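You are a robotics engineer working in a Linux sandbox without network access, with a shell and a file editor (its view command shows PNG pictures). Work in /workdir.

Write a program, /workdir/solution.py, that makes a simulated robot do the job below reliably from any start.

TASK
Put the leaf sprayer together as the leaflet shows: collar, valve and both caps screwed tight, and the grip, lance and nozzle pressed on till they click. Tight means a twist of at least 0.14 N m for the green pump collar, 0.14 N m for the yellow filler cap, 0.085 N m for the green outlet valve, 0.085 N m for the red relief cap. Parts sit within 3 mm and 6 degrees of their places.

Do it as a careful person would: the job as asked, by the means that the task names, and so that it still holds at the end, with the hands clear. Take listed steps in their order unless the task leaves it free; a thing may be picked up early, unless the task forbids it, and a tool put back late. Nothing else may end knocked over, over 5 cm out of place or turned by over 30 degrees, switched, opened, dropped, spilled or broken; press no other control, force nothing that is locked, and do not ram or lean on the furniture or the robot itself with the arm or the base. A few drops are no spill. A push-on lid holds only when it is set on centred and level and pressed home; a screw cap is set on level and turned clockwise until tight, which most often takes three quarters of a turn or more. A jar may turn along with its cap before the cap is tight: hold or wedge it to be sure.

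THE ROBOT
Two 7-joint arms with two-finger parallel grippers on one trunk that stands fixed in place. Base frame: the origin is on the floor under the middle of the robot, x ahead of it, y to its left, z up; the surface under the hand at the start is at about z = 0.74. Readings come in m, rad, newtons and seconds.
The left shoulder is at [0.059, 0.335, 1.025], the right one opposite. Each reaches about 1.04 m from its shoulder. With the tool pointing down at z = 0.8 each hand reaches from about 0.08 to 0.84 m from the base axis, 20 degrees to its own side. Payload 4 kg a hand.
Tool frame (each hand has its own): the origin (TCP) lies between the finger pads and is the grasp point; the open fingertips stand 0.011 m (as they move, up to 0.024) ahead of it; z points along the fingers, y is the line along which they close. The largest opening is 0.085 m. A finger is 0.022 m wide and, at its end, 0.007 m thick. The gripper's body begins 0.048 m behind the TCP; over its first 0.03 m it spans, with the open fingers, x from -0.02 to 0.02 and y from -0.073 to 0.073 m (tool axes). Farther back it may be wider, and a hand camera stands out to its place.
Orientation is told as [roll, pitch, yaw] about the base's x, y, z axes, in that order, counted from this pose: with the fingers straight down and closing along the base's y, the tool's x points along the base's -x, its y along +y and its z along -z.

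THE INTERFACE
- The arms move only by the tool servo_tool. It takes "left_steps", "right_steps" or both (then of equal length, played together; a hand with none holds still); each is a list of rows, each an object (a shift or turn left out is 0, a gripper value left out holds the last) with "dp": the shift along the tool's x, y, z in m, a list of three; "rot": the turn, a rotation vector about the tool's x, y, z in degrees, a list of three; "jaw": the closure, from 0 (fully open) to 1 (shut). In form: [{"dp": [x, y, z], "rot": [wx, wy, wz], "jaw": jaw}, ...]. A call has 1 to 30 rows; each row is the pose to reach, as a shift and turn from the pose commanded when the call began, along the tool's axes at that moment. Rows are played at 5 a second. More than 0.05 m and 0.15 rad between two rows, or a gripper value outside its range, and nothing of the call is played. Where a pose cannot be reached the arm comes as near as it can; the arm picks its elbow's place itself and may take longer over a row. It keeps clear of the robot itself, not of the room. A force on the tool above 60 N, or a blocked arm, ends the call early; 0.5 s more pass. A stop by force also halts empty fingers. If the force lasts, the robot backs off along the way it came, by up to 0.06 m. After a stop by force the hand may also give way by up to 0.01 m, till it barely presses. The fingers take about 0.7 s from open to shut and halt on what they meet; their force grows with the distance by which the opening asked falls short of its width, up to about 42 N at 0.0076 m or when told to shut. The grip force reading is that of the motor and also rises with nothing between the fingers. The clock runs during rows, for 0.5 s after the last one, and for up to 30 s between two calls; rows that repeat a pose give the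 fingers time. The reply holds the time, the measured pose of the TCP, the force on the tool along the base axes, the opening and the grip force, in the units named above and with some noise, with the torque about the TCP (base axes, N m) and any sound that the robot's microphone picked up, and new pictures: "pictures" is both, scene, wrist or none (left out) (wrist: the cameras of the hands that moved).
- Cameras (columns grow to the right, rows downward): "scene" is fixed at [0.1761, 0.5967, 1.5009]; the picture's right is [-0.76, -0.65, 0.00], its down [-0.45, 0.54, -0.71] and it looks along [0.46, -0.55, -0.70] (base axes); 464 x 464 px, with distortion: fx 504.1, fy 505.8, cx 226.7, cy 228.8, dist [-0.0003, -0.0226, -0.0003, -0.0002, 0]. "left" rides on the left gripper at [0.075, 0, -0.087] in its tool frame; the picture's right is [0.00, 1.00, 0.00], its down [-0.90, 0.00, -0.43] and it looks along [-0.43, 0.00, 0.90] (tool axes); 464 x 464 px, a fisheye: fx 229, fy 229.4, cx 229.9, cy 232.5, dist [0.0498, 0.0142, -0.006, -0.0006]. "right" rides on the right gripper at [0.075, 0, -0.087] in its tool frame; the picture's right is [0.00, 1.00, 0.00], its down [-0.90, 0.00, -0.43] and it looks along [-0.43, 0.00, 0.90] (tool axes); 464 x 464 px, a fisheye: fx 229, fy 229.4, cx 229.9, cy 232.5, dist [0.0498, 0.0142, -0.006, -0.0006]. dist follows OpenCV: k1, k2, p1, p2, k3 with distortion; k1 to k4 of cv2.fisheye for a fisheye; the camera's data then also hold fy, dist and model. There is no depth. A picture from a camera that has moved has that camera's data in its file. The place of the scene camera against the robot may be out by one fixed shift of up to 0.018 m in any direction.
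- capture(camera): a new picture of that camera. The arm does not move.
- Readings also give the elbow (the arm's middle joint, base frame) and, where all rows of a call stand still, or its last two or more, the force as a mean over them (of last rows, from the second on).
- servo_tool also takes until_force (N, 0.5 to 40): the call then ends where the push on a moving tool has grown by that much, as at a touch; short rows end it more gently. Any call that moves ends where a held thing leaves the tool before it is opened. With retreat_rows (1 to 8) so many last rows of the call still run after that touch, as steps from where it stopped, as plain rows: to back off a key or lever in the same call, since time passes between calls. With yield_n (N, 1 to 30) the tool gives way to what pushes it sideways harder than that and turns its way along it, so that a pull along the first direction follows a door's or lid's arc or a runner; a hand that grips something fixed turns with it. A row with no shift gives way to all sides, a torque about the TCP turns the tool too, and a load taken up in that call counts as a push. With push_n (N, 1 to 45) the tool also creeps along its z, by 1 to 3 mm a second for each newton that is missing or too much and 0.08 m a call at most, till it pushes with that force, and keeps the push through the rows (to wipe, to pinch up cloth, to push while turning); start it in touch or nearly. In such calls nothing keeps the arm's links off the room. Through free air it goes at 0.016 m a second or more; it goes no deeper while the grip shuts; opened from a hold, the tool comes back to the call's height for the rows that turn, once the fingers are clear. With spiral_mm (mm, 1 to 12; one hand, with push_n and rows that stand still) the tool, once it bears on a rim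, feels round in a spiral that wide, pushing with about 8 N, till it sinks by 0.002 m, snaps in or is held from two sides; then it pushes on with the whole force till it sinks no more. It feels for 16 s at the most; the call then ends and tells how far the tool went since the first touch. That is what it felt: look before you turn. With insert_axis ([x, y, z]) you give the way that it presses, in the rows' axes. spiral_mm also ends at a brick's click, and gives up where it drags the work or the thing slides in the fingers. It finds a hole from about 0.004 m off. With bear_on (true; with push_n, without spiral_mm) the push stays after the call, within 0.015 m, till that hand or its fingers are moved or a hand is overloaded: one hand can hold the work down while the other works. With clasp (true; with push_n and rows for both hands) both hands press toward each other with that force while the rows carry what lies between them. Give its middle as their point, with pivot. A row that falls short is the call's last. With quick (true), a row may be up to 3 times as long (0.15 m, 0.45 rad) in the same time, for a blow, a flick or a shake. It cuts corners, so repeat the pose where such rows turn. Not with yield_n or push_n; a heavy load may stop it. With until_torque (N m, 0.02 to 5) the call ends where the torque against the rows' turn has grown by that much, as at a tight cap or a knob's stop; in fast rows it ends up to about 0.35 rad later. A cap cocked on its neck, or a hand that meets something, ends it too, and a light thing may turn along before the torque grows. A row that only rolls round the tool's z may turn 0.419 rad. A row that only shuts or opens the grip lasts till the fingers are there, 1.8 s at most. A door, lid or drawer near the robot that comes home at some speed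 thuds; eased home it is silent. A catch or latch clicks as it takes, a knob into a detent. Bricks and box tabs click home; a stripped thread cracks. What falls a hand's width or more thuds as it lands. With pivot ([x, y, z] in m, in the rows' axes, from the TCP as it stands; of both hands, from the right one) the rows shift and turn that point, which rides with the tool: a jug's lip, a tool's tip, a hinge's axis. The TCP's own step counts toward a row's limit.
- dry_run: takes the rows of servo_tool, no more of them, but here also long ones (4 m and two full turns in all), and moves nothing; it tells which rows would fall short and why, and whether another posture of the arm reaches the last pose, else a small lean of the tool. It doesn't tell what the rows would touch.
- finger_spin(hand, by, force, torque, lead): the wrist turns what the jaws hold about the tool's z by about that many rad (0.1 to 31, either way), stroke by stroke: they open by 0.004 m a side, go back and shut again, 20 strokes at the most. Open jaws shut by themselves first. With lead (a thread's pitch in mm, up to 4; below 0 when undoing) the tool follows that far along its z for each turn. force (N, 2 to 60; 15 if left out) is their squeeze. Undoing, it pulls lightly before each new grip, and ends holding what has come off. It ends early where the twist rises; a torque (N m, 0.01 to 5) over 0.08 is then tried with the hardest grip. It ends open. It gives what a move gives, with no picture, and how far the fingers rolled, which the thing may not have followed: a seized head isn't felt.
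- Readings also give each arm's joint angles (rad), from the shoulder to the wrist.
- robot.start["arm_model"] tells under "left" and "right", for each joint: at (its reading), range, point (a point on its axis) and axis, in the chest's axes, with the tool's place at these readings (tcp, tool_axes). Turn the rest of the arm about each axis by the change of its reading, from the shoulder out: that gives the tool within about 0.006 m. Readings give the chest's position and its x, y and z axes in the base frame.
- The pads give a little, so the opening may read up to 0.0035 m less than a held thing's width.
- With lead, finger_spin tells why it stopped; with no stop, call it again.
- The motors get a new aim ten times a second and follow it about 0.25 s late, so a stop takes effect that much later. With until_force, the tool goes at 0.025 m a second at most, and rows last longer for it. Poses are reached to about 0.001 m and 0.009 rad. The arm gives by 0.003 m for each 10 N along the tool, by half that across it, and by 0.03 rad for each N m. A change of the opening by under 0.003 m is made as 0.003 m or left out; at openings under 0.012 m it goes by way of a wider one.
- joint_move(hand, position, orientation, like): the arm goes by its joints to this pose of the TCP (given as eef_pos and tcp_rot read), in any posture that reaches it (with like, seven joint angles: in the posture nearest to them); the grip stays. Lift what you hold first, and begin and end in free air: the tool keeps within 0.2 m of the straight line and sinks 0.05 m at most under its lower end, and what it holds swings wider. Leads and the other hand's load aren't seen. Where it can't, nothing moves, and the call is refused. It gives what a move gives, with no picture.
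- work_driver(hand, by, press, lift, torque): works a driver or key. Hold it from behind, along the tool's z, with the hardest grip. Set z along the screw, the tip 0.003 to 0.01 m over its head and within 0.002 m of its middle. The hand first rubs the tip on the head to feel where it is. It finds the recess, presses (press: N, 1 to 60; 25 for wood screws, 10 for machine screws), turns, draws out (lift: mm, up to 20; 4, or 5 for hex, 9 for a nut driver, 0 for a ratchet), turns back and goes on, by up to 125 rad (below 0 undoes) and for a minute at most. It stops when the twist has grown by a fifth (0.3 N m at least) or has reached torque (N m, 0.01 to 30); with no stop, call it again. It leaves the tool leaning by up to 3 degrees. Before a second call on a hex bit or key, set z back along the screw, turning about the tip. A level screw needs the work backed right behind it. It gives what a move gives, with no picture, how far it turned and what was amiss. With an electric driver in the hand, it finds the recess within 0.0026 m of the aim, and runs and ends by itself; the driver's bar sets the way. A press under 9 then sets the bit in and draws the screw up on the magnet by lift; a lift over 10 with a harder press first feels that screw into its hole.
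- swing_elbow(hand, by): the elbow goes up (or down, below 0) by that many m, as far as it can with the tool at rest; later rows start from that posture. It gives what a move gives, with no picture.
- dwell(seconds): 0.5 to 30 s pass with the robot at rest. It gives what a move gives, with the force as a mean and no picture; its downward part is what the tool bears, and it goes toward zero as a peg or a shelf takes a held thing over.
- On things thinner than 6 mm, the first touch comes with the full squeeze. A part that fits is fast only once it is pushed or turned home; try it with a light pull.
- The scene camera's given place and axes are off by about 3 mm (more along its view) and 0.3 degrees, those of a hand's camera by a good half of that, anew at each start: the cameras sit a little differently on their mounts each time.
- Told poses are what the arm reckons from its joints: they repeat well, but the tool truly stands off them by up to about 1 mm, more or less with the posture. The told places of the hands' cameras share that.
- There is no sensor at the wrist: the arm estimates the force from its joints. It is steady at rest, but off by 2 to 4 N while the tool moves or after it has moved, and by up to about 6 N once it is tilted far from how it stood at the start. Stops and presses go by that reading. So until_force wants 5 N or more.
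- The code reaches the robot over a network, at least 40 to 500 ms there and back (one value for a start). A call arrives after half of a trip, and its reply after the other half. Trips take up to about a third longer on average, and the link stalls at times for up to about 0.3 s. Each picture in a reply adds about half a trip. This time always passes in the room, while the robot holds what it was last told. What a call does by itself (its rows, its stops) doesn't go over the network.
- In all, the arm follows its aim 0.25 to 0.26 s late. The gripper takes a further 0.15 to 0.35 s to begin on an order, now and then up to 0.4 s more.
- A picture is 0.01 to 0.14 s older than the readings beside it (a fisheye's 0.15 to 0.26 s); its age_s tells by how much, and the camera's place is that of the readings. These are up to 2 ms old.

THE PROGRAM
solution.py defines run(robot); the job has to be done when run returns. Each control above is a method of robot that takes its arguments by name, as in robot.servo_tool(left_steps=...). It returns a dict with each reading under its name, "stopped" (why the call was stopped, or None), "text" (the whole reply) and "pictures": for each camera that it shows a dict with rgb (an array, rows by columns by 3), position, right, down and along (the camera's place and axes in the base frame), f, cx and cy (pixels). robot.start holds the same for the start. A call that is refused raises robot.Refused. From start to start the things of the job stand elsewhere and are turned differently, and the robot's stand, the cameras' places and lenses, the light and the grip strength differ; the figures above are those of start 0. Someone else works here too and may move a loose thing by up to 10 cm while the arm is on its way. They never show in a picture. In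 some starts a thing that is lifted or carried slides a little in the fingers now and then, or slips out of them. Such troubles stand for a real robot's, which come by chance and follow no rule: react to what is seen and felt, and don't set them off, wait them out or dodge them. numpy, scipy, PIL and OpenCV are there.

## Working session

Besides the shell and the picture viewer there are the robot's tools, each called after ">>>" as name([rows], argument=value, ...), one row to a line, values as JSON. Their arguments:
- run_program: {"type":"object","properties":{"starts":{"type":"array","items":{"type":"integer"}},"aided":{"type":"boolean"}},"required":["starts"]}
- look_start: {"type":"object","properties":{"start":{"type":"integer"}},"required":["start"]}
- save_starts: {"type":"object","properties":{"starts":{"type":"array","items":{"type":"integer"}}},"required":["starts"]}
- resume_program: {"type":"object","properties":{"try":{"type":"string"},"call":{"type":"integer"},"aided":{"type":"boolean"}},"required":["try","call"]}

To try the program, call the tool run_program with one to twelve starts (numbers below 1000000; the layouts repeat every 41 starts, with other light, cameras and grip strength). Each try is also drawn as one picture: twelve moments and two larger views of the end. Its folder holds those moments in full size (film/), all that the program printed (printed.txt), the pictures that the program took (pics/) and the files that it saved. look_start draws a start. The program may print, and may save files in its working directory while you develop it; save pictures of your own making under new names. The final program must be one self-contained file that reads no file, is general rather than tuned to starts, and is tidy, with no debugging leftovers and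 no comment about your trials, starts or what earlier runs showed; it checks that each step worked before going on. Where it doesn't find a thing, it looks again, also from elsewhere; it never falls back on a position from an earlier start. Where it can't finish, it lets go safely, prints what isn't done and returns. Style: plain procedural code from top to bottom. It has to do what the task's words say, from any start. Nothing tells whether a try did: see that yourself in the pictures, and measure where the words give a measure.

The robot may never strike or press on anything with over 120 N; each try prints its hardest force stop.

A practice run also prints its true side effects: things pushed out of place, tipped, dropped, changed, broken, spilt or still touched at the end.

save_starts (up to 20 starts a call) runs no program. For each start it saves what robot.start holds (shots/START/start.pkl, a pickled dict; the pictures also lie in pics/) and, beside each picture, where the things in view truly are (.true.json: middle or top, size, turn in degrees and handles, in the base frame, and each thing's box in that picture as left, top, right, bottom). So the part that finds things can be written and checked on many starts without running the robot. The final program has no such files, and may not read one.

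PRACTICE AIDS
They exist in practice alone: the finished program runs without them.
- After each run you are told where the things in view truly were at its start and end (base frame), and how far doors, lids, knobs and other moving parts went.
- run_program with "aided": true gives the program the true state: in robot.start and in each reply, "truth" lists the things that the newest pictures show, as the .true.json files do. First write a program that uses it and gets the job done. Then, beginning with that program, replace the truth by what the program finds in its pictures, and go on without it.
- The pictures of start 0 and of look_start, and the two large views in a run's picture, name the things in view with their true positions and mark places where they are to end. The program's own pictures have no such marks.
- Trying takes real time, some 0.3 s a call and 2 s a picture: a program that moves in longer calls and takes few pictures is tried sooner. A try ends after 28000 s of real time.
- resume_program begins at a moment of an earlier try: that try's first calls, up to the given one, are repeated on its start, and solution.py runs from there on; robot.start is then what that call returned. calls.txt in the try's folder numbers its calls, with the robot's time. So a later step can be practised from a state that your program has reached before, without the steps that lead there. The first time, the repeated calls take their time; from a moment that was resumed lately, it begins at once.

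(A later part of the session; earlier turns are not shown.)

View /tmp/m.png

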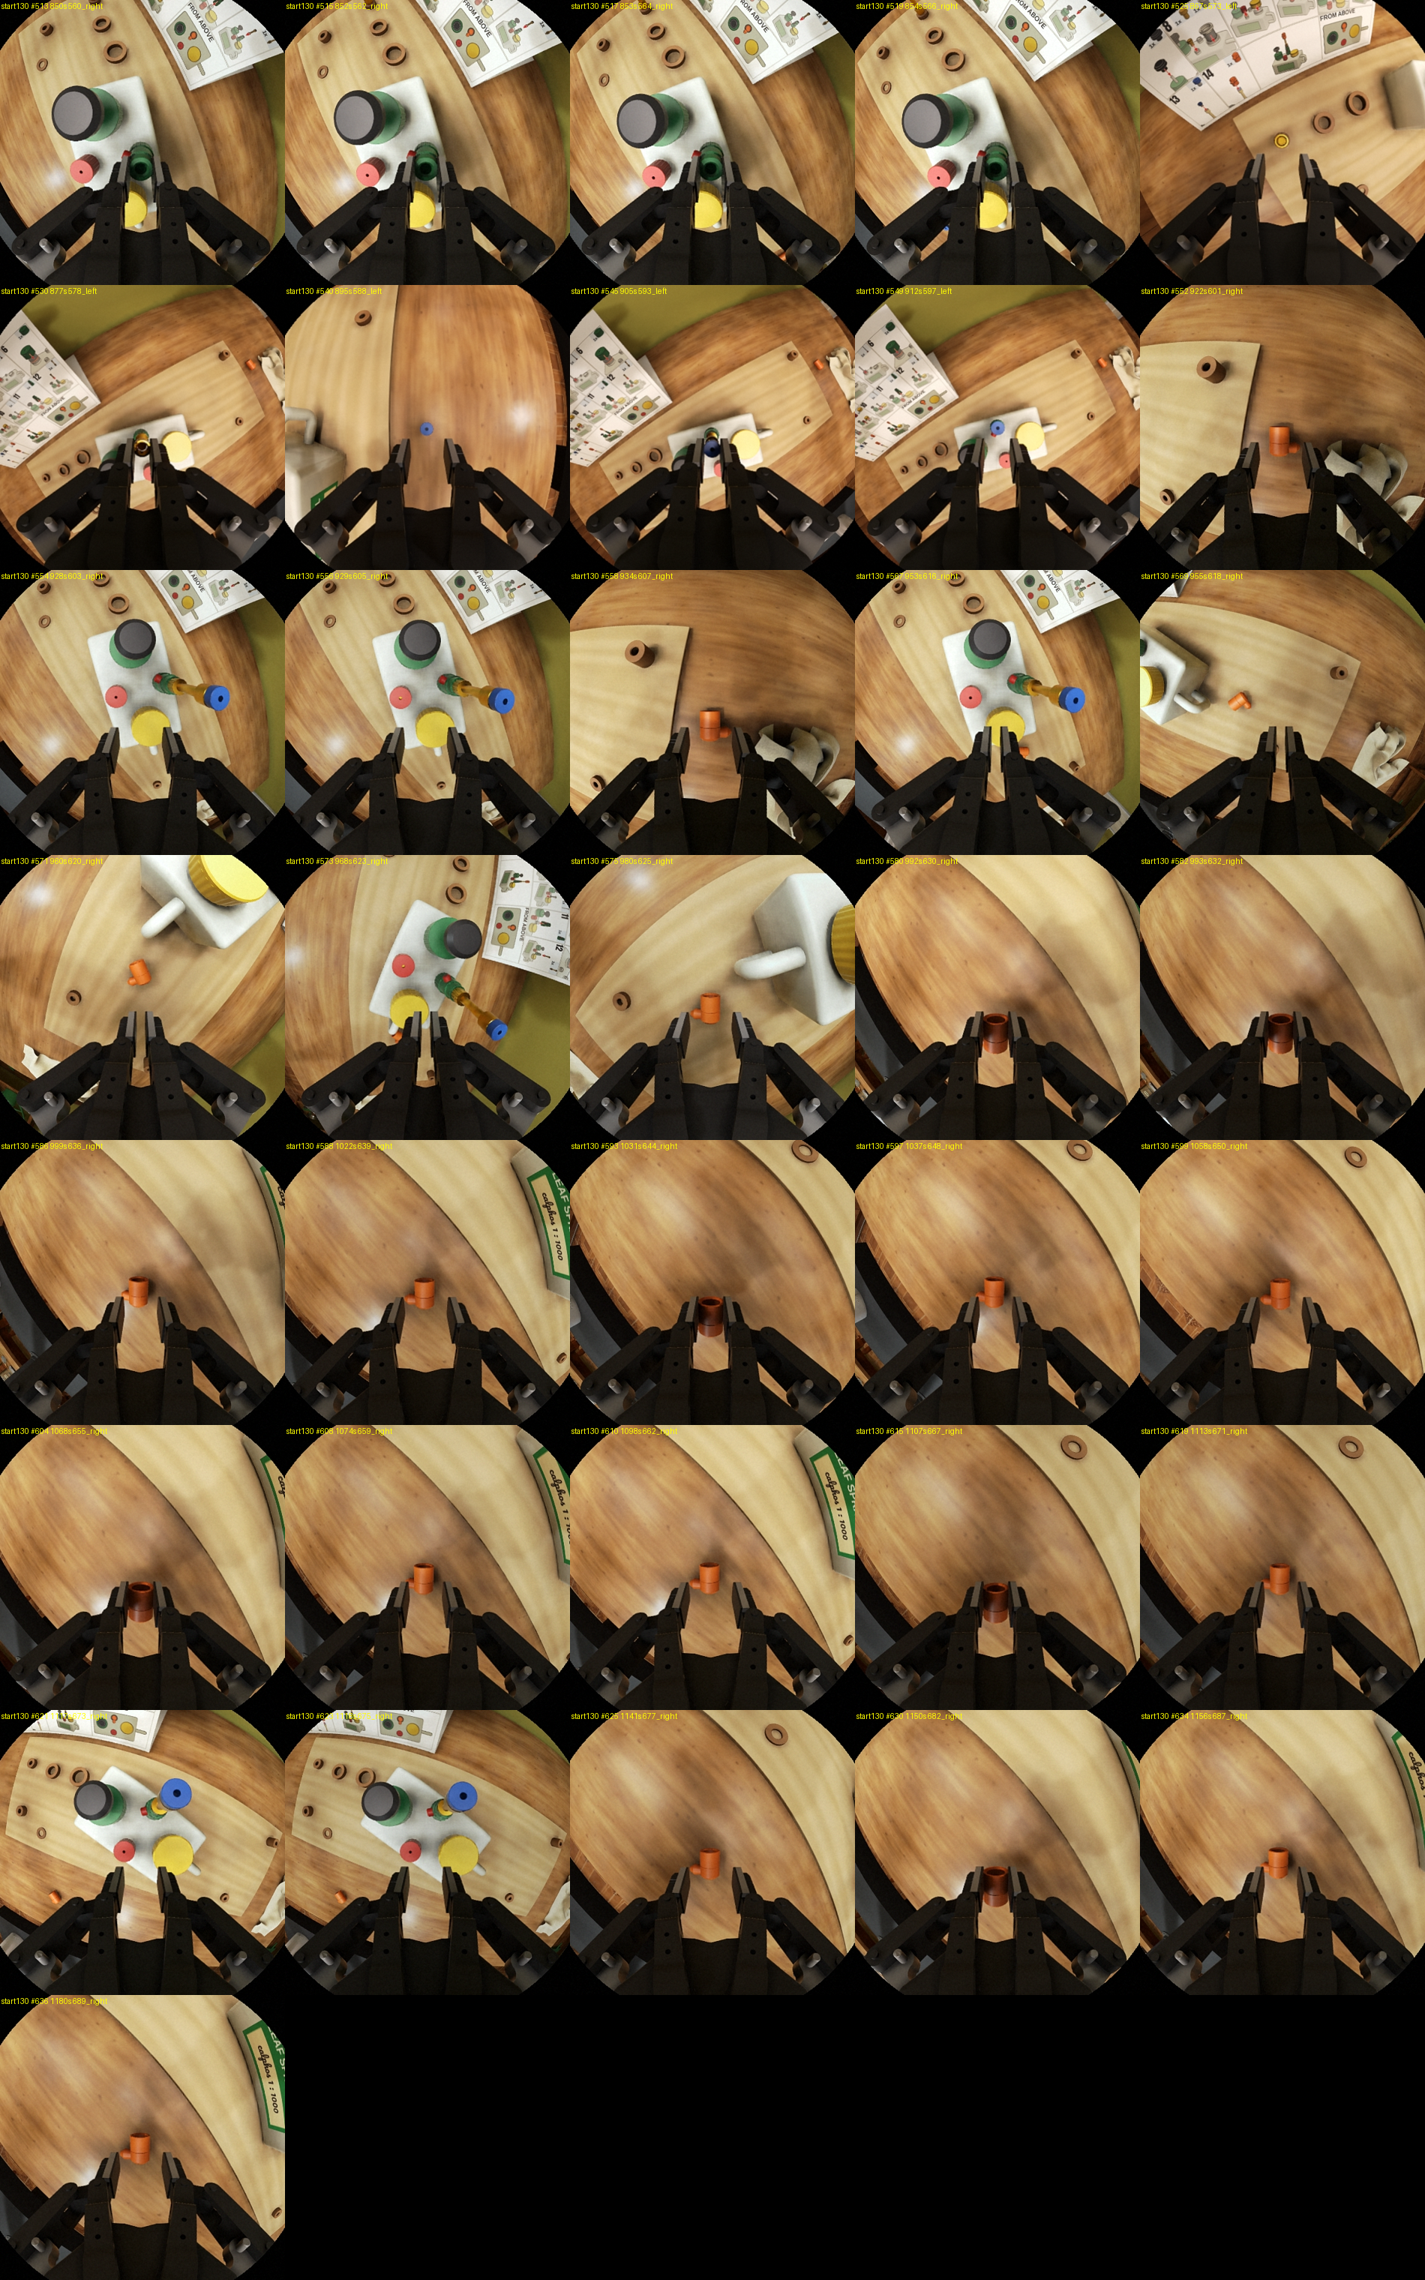

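```bash
cd /workdir; cat src/d_motion.py; cat dev/sim.py | cut -c1-240
```

```text
# ---------------------------------------------------------------- moving

class Trouble(Exception):
    """A step did not go as planned."""


def attempt(step, *arguments):
    """Runs a step, and tells whether it went through."""
    try:
        step(*arguments)
    except Trouble as trouble:
        print("Trouble:", trouble)
        return False
    return True


def order(control, **arguments):
    try:
        state.reading = getattr(state.robot, control)(**arguments)
    except state.robot.Refused as refusal:
        raise Trouble("the robot refused a move (%s)" % refusal)
    state.clicked |= any(sound in str(state.reading.get("heard")) for sound in ("click", "snap"))
    return state.reading


def measured(hand):
    R = Rotation.from_euler("xyz", state.reading[hand + "_tcp_rot"]).as_matrix()
    return pose(np.multiply(state.reading[hand + "_eef_pos"], 1000), R) @ DOWNWARD


def joints(hand):
    return np.array(state.reading[hand + "_joint angles"], float)


def opening(hand):
    return 1000 * state.reading[hand + "_grip_width"]


def force(hand):
    return np.array(state.reading.get(hand + "_mean force", state.reading[hand + "_wrist_force"]), float)


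def other(hand):
    return HANDS[hand == "left"]


def jaw(width):
    return float(np.clip(1 - width / FULL_OPENING, 0, 1))


def set_jaws(hand, width):
    order("servo_tool", **{hand + "_steps": [{"jaw": jaw(width)}]})
    return opening(hand)


def play(hand, poses, width=None, **options):
    """Plays the poses as rows and keeps track of the commanded pose. False if the rows were stopped."""
    while poses:
        start, rows = state.aim[hand], []
        for T in poses[:30]:
            D = inverse(start) @ T
            rot = Rotation.from_matrix(D[:3, :3]).as_rotvec(degrees=True)
            rows.append({"dp": (D[:3, 3] / 1000).tolist(), "rot": rot.tolist()})
            if width is not None:
                rows[-1]["jaw"] = jaw(width)
            if np.linalg.norm(rot) > 150:
                break
        played, poses = poses[:len(rows)], poses[len(rows):]
        reply = order("servo_tool", **{hand + "_steps": rows}, **options)
        state.aim[hand] = played[-1]
        if reply["stopped"]:
            here = measured(hand)
            way = [T for A, B in zip([start] + played, played) for T in line(A, B, 0.3, 0.3)]
            on_the_way = "row's line" in reply["text"]
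            state.aim[hand] = min(way, key=lambda T: np.hypot(*gap(T, here))) if on_the_way else here
            return False
    return True


def settle(hand):
    """With the tool in free air, its measured pose tells what the commanded one is. True if they agreed."""
    here = measured(hand)
    far, bent = gap(here, state.aim[hand])
    state.aim[hand] = here if far > 1.5 or bent > 1.2 else line(state.aim[hand], here, far / 2.5 + 1e-6, 360)[0]
    return far < 3 and bent < 2


def through(hand, goals, step):
    return [T for A, B in zip((state.aim[hand], *goals), goals) for T in line(A, B, step)]


def glide(hand, *goals, width=None, step=25):
    """Moves through free air along straight lines."""
    way = through(hand, goals, step)
    arrived = play(hand, way + way[-1:], width)
    return settle(hand) and arrived


def feel(hand, *goals, step=4.5, newtons=7):
    """Moves slowly through the goals and stops at a touch. Gives how far short of the last one the tool stands."""
    play(hand, through(hand, goals, step), until_force=newtons)
    return gap(measured(hand), goals[-1])[0]


def pushing(hand, T, newtons):
    """The pose to command so that the tool, held at T, pushes straight down with this force: the arm gives."""
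    push = -newtons * Z
    step = np.r_[0.15 * (push + T[:3, 2] * (T[:3, 2] @ push)), 0, 0, 0]
    elbow = np.multiply(state.reading[hand + "_elbow"], 1000)
    for joint in (mirrored(hand, pose(SHOULDER))[:3, 3], elbow, wrist(T)):
        give = np.cross(T[:3, 3] - joint, push) / JOINT_STIFFNESS
        step += np.r_[np.cross(give, T[:3, 3] - joint), np.degrees(give)]
    return nudged(T, step)


def load(hand, width=None):
    """Points that cover the hand and what it holds, in the tool's frame."""
    points = hand_shape(round(opening(hand) if width is None else width))[1]
    if state.held.get(hand):
        name, T = state.held[hand]
        points = np.vstack([points, carry(T, part_skin(name))])
    return points


def hand_solids(hand):
    return placed(measured(hand), hand_shape(round(opening(hand)))[0])


def carried(hands=HANDS):
    """The solids of what the hands hold."""
    held = [placed(measured(hand) @ H, part_solids(name)) for hand, (name, H) in state.held.items() if hand in hands]
    return np.vstack([NOTHING] + held)


def outward(hand, point):
    """The level direction from the shoulder to the point."""
    return unit((point - mirrored(hand, pose(SHOULDER))[:3, 3]) * [1, 1, 0])


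def raised(hand, T, points, level, lean=-90):
    """T with at least this lean outward and the points above the level, the arm neither stretched nor upright."""
    ahead = outward(hand, T[:3, 3])
    T = nudged(T, np.r_[0, 0, 0, max(0, lean - 90 + angle(T[:3, 2], ahead)) * np.cross(ahead, Z)])
    T = mirrored(hand, shifted(T, max(0, level - carry(T, points)[:, 2].min()) * Z))
    w = wrist(T) - SHOULDER
    out = np.hypot(w[0], w[1])
    nearest = 0.22 * UPPER_ARM + np.sqrt(max(FOREARM ** 2 - (0.975 * UPPER_ARM - w[2]) ** 2, 0))
    farthest = np.sqrt(max((REACH - 1) ** 2 - w[2] ** 2, 0))
    return mirrored(hand, shifted(T, (np.clip(out, nearest, farthest) - out) * unit(w * [1, 1, 0])))


def swing(hand, A, qa, qb):
    """The tool's poses after A while the joints go evenly from qa to qb, without the last one."""
    n = int(abs(qb - qa).max() / 0.02) + 2
    off = A[:3, 3] - tool_pose(hand, qa)[:3, 3]
    return [shifted(tool_pose(hand, qa + (qb - qa) * k / n), off * (1 - k / n)) for k in range(1, n)]


def thinned(start, poses):
    """As few of the poses as will do for rows."""
    way, last = [], start
    for T, following in zip(poses, poses[1:]):
        far, bent = gap(last, following)
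        if far > 42 or bent > 7.8:
            way, last = way + line(last, T, 45, 8.2), T
    return way + line(last, poses[-1], 45, 8.2)


def is_free(start, way, points, solids, margin):
    """Whether the way keeps the margin, or at least as much room as there is at its ends."""
    margin = min([margin] + [clearance(solids, carry(T, points)) - 1 for T in (start, way[-1])])
    fine = (T for A, B in zip([start] + way, way) for T in line(A, B, 15, 5))
    return all(clearance(solids, carry(T, points), max(margin, 0)) >= margin for T in fine)


def route(hand, goal, q_goal, points, by_joints):
    """A free way to the goal: the poses up, across and down, and the joint angles at the end of the way across."""
    start, solids = state.aim[hand], np.vstack([obstacles(), hand_solids(other(hand)), carried([other(hand)])])
    q_start, direct = posture(hand, start, joints(hand)), line(start, goal)
    near = gap(start, goal)[0] < 110 and abs(q_goal - q_start).max() < 0.6
    if near and not by_joints and is_free(start, direct, points, solids, 8):
        return [], direct, [], q_goal
    blanket, margin = np.vstack([solids, slab(TABLE_TOP + (150 if by_joints else 100))]), 50 if by_joints else 18
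    overhead = min(80 if by_joints else 64, headroom(start) - 1, headroom(goal) - 1)
    limits = np.abs([JOINT_LIMITS, q_start, q_goal]).max(0)
    for beyond, lean, level in itertools.product((0.04, np.inf), (-90, 0, 14, 28), TABLE_TOP + CRUISING_HEIGHTS):
        A, B = raised(hand, start, points, level, lean), raised(hand, goal, points, level, lean)
        qa, qb = posture(hand, A, q_start), posture(hand, B, q_goal)
        if (np.abs([qa, qb]) > limits + beyond).any():
            continue
        across = [T if by_joints else raised(hand, T, points, level) for T in swing(hand, A, qa, qb)]
        up, across, down = line(start, A), thinned(A, across + [B]), line(B, goal)
        fine = (T for P, Q in zip([A] + across, across) for T in line(P, Q, 20, 5))
        if (min(map(headroom, up + across + down)) > overhead
                and is_free(start, up, points, solids, 10) and is_free(B, down, points, solids, 10)
                and all(clearance(blanket, carry(T, points), 60) > margin for T in fine)):
            return up, across, down, qb
    raise Trouble("no free way for the %s hand" % hand)


def drive(hand, goal, width, by_joints):
    """Follows a free way to the goal, by the joints where the arm has to change its posture. True if it gets there."""
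    q = posture(hand, goal)
    q = posture(hand, goal, beyond=1) if q is None else q
    if q is None:
        raise Trouble("the %s hand does not reach its place" % hand)
    by_joints = by_joints or q[5] * joints(hand)[5] < 0 or joints(hand)[1] < 0
    up, across, down, q = route(hand, goal, q, np.vstack([load(hand), load(hand, width)]), by_joints)
    if by_joints:
        unhindered = play(hand, up)
        if unhindered:
            rpy = Rotation.from_matrix((across[-1] @ DOWNWARD)[:3, :3]).as_euler("xyz")
            order("joint_move", hand=hand, position=(across[-1][:3, 3] / 1000).tolist(), orientation=rpy.tolist(),
                  like=q.tolist())
            state.aim[hand] = across[-1]
            unhindered = not state.reading["stopped"] and play(hand, down + [goal], width)
    else:
        way = up + across + down
        way = [T for before, T in zip([state.aim[hand]] + way, way) if max(gap(before, T)) > 0.01]
        unhindered = play(hand, way + [goal], width)
    there = settle(hand)
    if not unhindered:
        raise Trouble("the %s hand was stopped on its way" % hand)
    return there


def travel(hand, goal, width=None):
    """Takes the hand to the goal after the other hand has made room. A goal that it fails at is shunned after that."""
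    if state.at_work == other(hand):
        park(other(hand))
    state.at_work = hand
    state.shunned[hand].append(wrist(goal))
    if not (drive(hand, goal, width, False) or drive(hand, goal, width, True)):
        raise Trouble("the %s hand does not get to its place" % hand)
    state.shunned[hand].pop()
    if abs(joints(hand)[2]) > 0.9 and joints(hand)[1] > 0.45:
        order("swing_elbow", hand=hand, by=0.3)
        settle(hand)


def park(hand):
    state.at_work = hand
    for yaw in sorted((90, 180, 250), key=lambda a: abs(wrapped(a - heading(-mirrored(hand, state.aim[hand])[:3, 0])))):
        goal = mirrored(hand, pose((480, 560, 1000)) @ turn(Z, yaw) @ DOWNWARD)
        if posture(hand, goal) is not None:
            travel(hand, goal)
            break
    state.at_work = None


def reachable(hand, poses, beyond=0):
    """The posture at the first of the poses, if the arm gets from there to the others too."""
    found = []
    for T in poses:
        found.append(posture(hand, T, beyond=beyond))
        shunned = any(np.linalg.norm(wrist(T) - place) < 35 for place in state.shunned[hand])
        if shunned or found[-1] is None or abs(found[-1] - found[0]).max() > 0.9:
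            return None
    return found[0]


def effort(hand, q, before=None):
    """A price for a posture: for its distance from the one before, a nearly straight wrist and a stretched elbow."""
    before = joints(hand) if before is None else before
    return (0.35 * abs(q - before).max() + 1.5 * (q[5] * before[5] < 0) + 12 * max(0, 0.5 - abs(q[5]))
            + 4 * max(0, 0.7 - q[3]) + 10 * max(0, 0.3 - q[1]) + 2 * max(0, abs(q[6]) - 2.5))


def viewpoint(target, distance, hands, unlike, slopes):
    """The hand and tool pose from which the target is best seen.

    If possible that is not from the places in unlike, and within the range of slopes away from straight above.
    """
    solids, choices = obstacles(), []
    busy = np.vstack([NOTHING] + [hand_solids(hand) for hand in state.held if hand not in hands])
    blockers = solids[distances(solids, target[None])[:, 0] > 12]
    for hand in hands:
        hinge = np.cross(outward(hand, target), Z)
        for lean in range(0, 60, 12):
            for yaw in range(0, 360, 20):
                T = pose(target) @ turn(hinge, lean) @ turn(Z, yaw) @ DOWNWARD @ pose((-18, 0, -distance))
                q = reachable(hand, [T])
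                if q is not None:
                    side = unit(carry(T, CAMERA) - target)
                    alike = sum(max(0, 32 - angle(side, unit(eye - target))) for eye in unlike)
                    change = 2.5 * (state.at_work == other(hand))
                    beside = abs(angle(side, Z) - np.clip(angle(side, Z), *slopes))
                    choices.append((lean / 20 + effort(hand, q) + (alike + beside) / 6 + change, hand, T))
    best = None
    for price, hand, T in sorted(choices, key=lambda c: c[0]):
        if best and price >= best[0]:
            break
        if clearance(solids, carry(T, load(hand))) > 14 and clearance(busy, carry(T, load(hand)), 30) > 28:
            price += 8 * hidden(blockers, carry(T, CAMERA), target + 12 * np.array([X, -X, Y, -Y])).mean()
            if not best or price < best[0]:
                best = price, hand, T
    return best and best[1:]
"""Kinematic dry run of the whole job without vision: checks planning and routing on the true layouts."""
import sys,time,glob,os; sys.path.insert(0,'/workdir/dev')
for f in sorted(glob.glob('/workdir/src/[a-z]_*.py')): exec(compile(open(f).read(),f,'exec'))
import warnings; warnings.simplefilter('ignore')
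import cam,truth as TR,pickle
np.set_printoptions(suppress=True,precision=2,linewidth=170)
TRUE={'seal':'pump seal','barrel':'pump barrel','ball':'valve ball','plunger':'pump plunger','collar':'green pump collar','grip':'black pump grip','poppet':'relief poppet','strainer':'filler strainer','red cap':'red relief cap','yellow cap'
class Fake:
    class Refused(Exception): pass
    def __init__(s,n):
        s.start=cam.start(n); s.r=dict(s.start); state.reading=s.r; s.T={h:measured(h) for h in HANDS}; s.name=None; s.turned=0; s.notes=[]; s.jm=0
        for h in HANDS: s.r[h+'_ft_torque']=[0,0,0]
    def put(s,h,T,q=None):
        if q is None:
            q0=posture(h,s.T[h],np.array(s.r[h+'_joint angles'])); dq=abs(posture(h,T,q0)-q0).max()
            if dq>.6: s.notes.append('%s WHIRL %.1f'%(s.name,dq))
        s.T[h]=T; s.r=dict(s.r); s.r[h+'_eef_pos']=T[:3,3]/1000; s.r[h+'_tcp_rot']=Rotation.from_matrix((T@DOWNWARD)[:3,:3]).as_euler('xyz'); q=s.r[h+'_joint angles']=posture(h,T,np.array(s.r[h+'_joint angles'] if q is None else q))
        far=np.linalg.norm(mirrored(h,T)[:3,3]-WRIST_TO_TCP*mirrored(h,T)[:3,2]-SHOULDER)
        if far>730 or (abs(q)>JOINT_LIMITS+[0,0,0,.05,.6,.12,.17]).any(): s.notes.append('%s LIMIT %s %.0f'%(s.name,q,far))
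        if headroom(T)<63: s.notes.append('%s HEAD %.0f'%(s.name,headroom(T)))
        if state.tank is not None and s.name:
            c=clearance(obstacles(s.name),carry(T,hand_shape(round(opening(h)))[1]),2)
            if c<-2.5 and not s.pushing: s.notes.append('%s HIT %.1f'%(s.name,c))
    def servo_tool(s,**k):
        s.pushing=sys._getframe(3).f_code.co_name in('press','stroke','wind','lower'); s.r=dict(s.r,stopped=None,heard='click' if sys._getframe(3).f_code.co_name=='press' else None,text='')
        for h in HANDS:
            t0=s.r[h+'_ft_torque'][2]; T0=s.T[h]; rows=k.get(h+'_steps',[]); assert len(rows)<=30; zc=PARTS[s.name]['rest'] if 'until_force' in k and sys._getframe(3).f_code.co_name=='lower' and h in state.held else None
            for r in rows:
                T=T0@pose(np.array(r.get('dp',[0,0,0]))*1000,Rotation.from_rotvec(r.get('rot',[0,0,0]),degrees=True).as_matrix()); g=gap(T,s.T[h])
                assert g[0]<50 and (g[1]<8.59 or g[1]<24 and angle(T[:3,2],s.T[h][:3,2])<.01 and g[0]<.01),g
                if opening(h)<PARTS[s.name or 'ball']['width']+1 and s.pushing and h not in state.held:
                    s.turned+=wrapped(heading(s.T[h][:3,1])-heading(T[:3,1])); s.r[h+'_ft_torque']=[0,0,max(0,s.turned-720)*.013]
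                else: s.r[h+'_ft_torque']=[0,0,0]
                if 'jaw' in r: s.r[h+'_grip_width']=((s.w if sys._getframe(3).f_code.co_name=='take' else PARTS[s.name]['width']) if r['jaw']==1 else FULL_OPENING*(1-r['jaw']))/1000
                s.put(h,T); s.r['time']+=.2
                if zc is not None and (inverse(state.tank)@T@state.held[h][1])[2,3]<zc+1: s.r['stopped']='force'; break
                if 'until_torque' in k and s.r[h+'_ft_torque'][2]>k['until_torque']+t0: s.r['stopped']='torque'; s.r['text']="row's line"; break
        s.r['time']+=.7; return s.r
    def joint_move(s,hand,position,orientation,like): s.put(hand,pose(np.array(position)*1000,Rotation.from_euler('xyz',orientation).as_matrix())@DOWNWARD,like); s.jm+=1; s.r['time']+=8; return s.r
    def swing_elbow(s,**k): return s.r
    def dwell(s,**k): return s.r
def photograph(hand): return SimpleNamespace(hand=hand,told=measured(hand)@pose(CAMERA))
def track_tank(*p): return True
def tank_follows(h,a,d): return min(d,max(0,F.turned-720))
def look_closely(n,p):
    T=state.loose[n]
    if n in F.moved:
        c=middle(n,T); way=min(resting_ways(n),key=lambda w:abs(w[0]-angle(T[:3,2],Z))); state.loose[n]=at_rest(n,way,np.r_[c[:2],floor_under(c)],heading(T[:3,2]),79*(way[0]>0)); F.moved.remove(n)
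    return True
def look_in_hand(h,p,m): return True
def look_at_rod(p): state.mounted['plunger']=on_neck('plunger',57.9)@turn(Z,rng.uniform(0,360))@turn(Y,6); return True
def look_at_seat(n,p): return True
def search_round(n,p): return False
def pushing(hand,T,n): return T
_sd=set_down
def set_down(h,t): F.moved.append(state.held[h][0]); F.notes.append('stage '+state.held[h][0]); _sd(h,t)
_mount=mount
def mount(n): F.name=n; F.turned=0; _mount(n)
_take=take
_las=look_at_spout
def fit(th,T,*a,**k): return [measured(h)@H for h,(n,H) in state.held.items()][0]@turn(Z,rng.normal()*2.5)
def support(*a): return 1
def take(n,pl):
    if n=='nozzle': F.notes.append('nozzle %s lean %d'%(pl.hand,slant(pl.grasp)))
    if slant(pl.grasp)>30 and n not in('valve','nozzle'): F.notes.append('%s lean %d'%(n,slant(pl.grasp)))
    F.w=pl.width; _take(n,pl)
_ps=plan_stroke
def plan_stroke(n):
    r=_ps(n); F.notes.append('%s:%s'%(n[0],r and (round(slant(r.grasp)),r.span))); return r
def survey():
    t=TR.truth(N); state.tank=state.board=pose(np.array([*t['sprayer tank']['centre'][:2],0])*1000+[0,25.5,BOARD_TOP]); a={1:17,4:-32,8:7,13:-2,23:-17,29:12,30:7,38:-82,12:52,39:52,32:17,34:17}.get(N%41,32); state.leaflet=(a,a+455); state.l
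    for n,tn in TRUE.items():
        if tn not in t: F.notes.append('unseen '+n); c=carry(state.tank,(136,-110,0)); tilt=0
        else: c=np.array(t[tn]['centre'])*1000; tilt=0 if n=='ball' else t[tn]['tilt']
        way=min(resting_ways(n),key=lambda w:abs(w[0]-tilt)); 
        for k in range(30):
            T=at_rest(n,way,np.r_[c[:2],floor_under(c)],rng.uniform(0,360),rng.choice([79,-79]))
            if not way[0] or clearance(obstacles(n)[1:],carry(T,part_skin(n)),2)>-1: break
        state.loose[n]=T
for a in sys.argv[1:]:
    N=int(a)%100; rng=np.random.default_rng(int(a)); t=time.time(); F=Fake(N); F.moved=[]; print('== start',a,flush=True); run(F)
    notes=[x for i,x in enumerate(F.notes) if i==0 or x[:12]!=F.notes[i-1][:12] or 'lean' in x]
    print('  tank',state.tank[:2,3],'cpu %.0f sim %.0f jm %d'%(time.time()-t,F.r['time'],F.jm),notes,flush=True)
```

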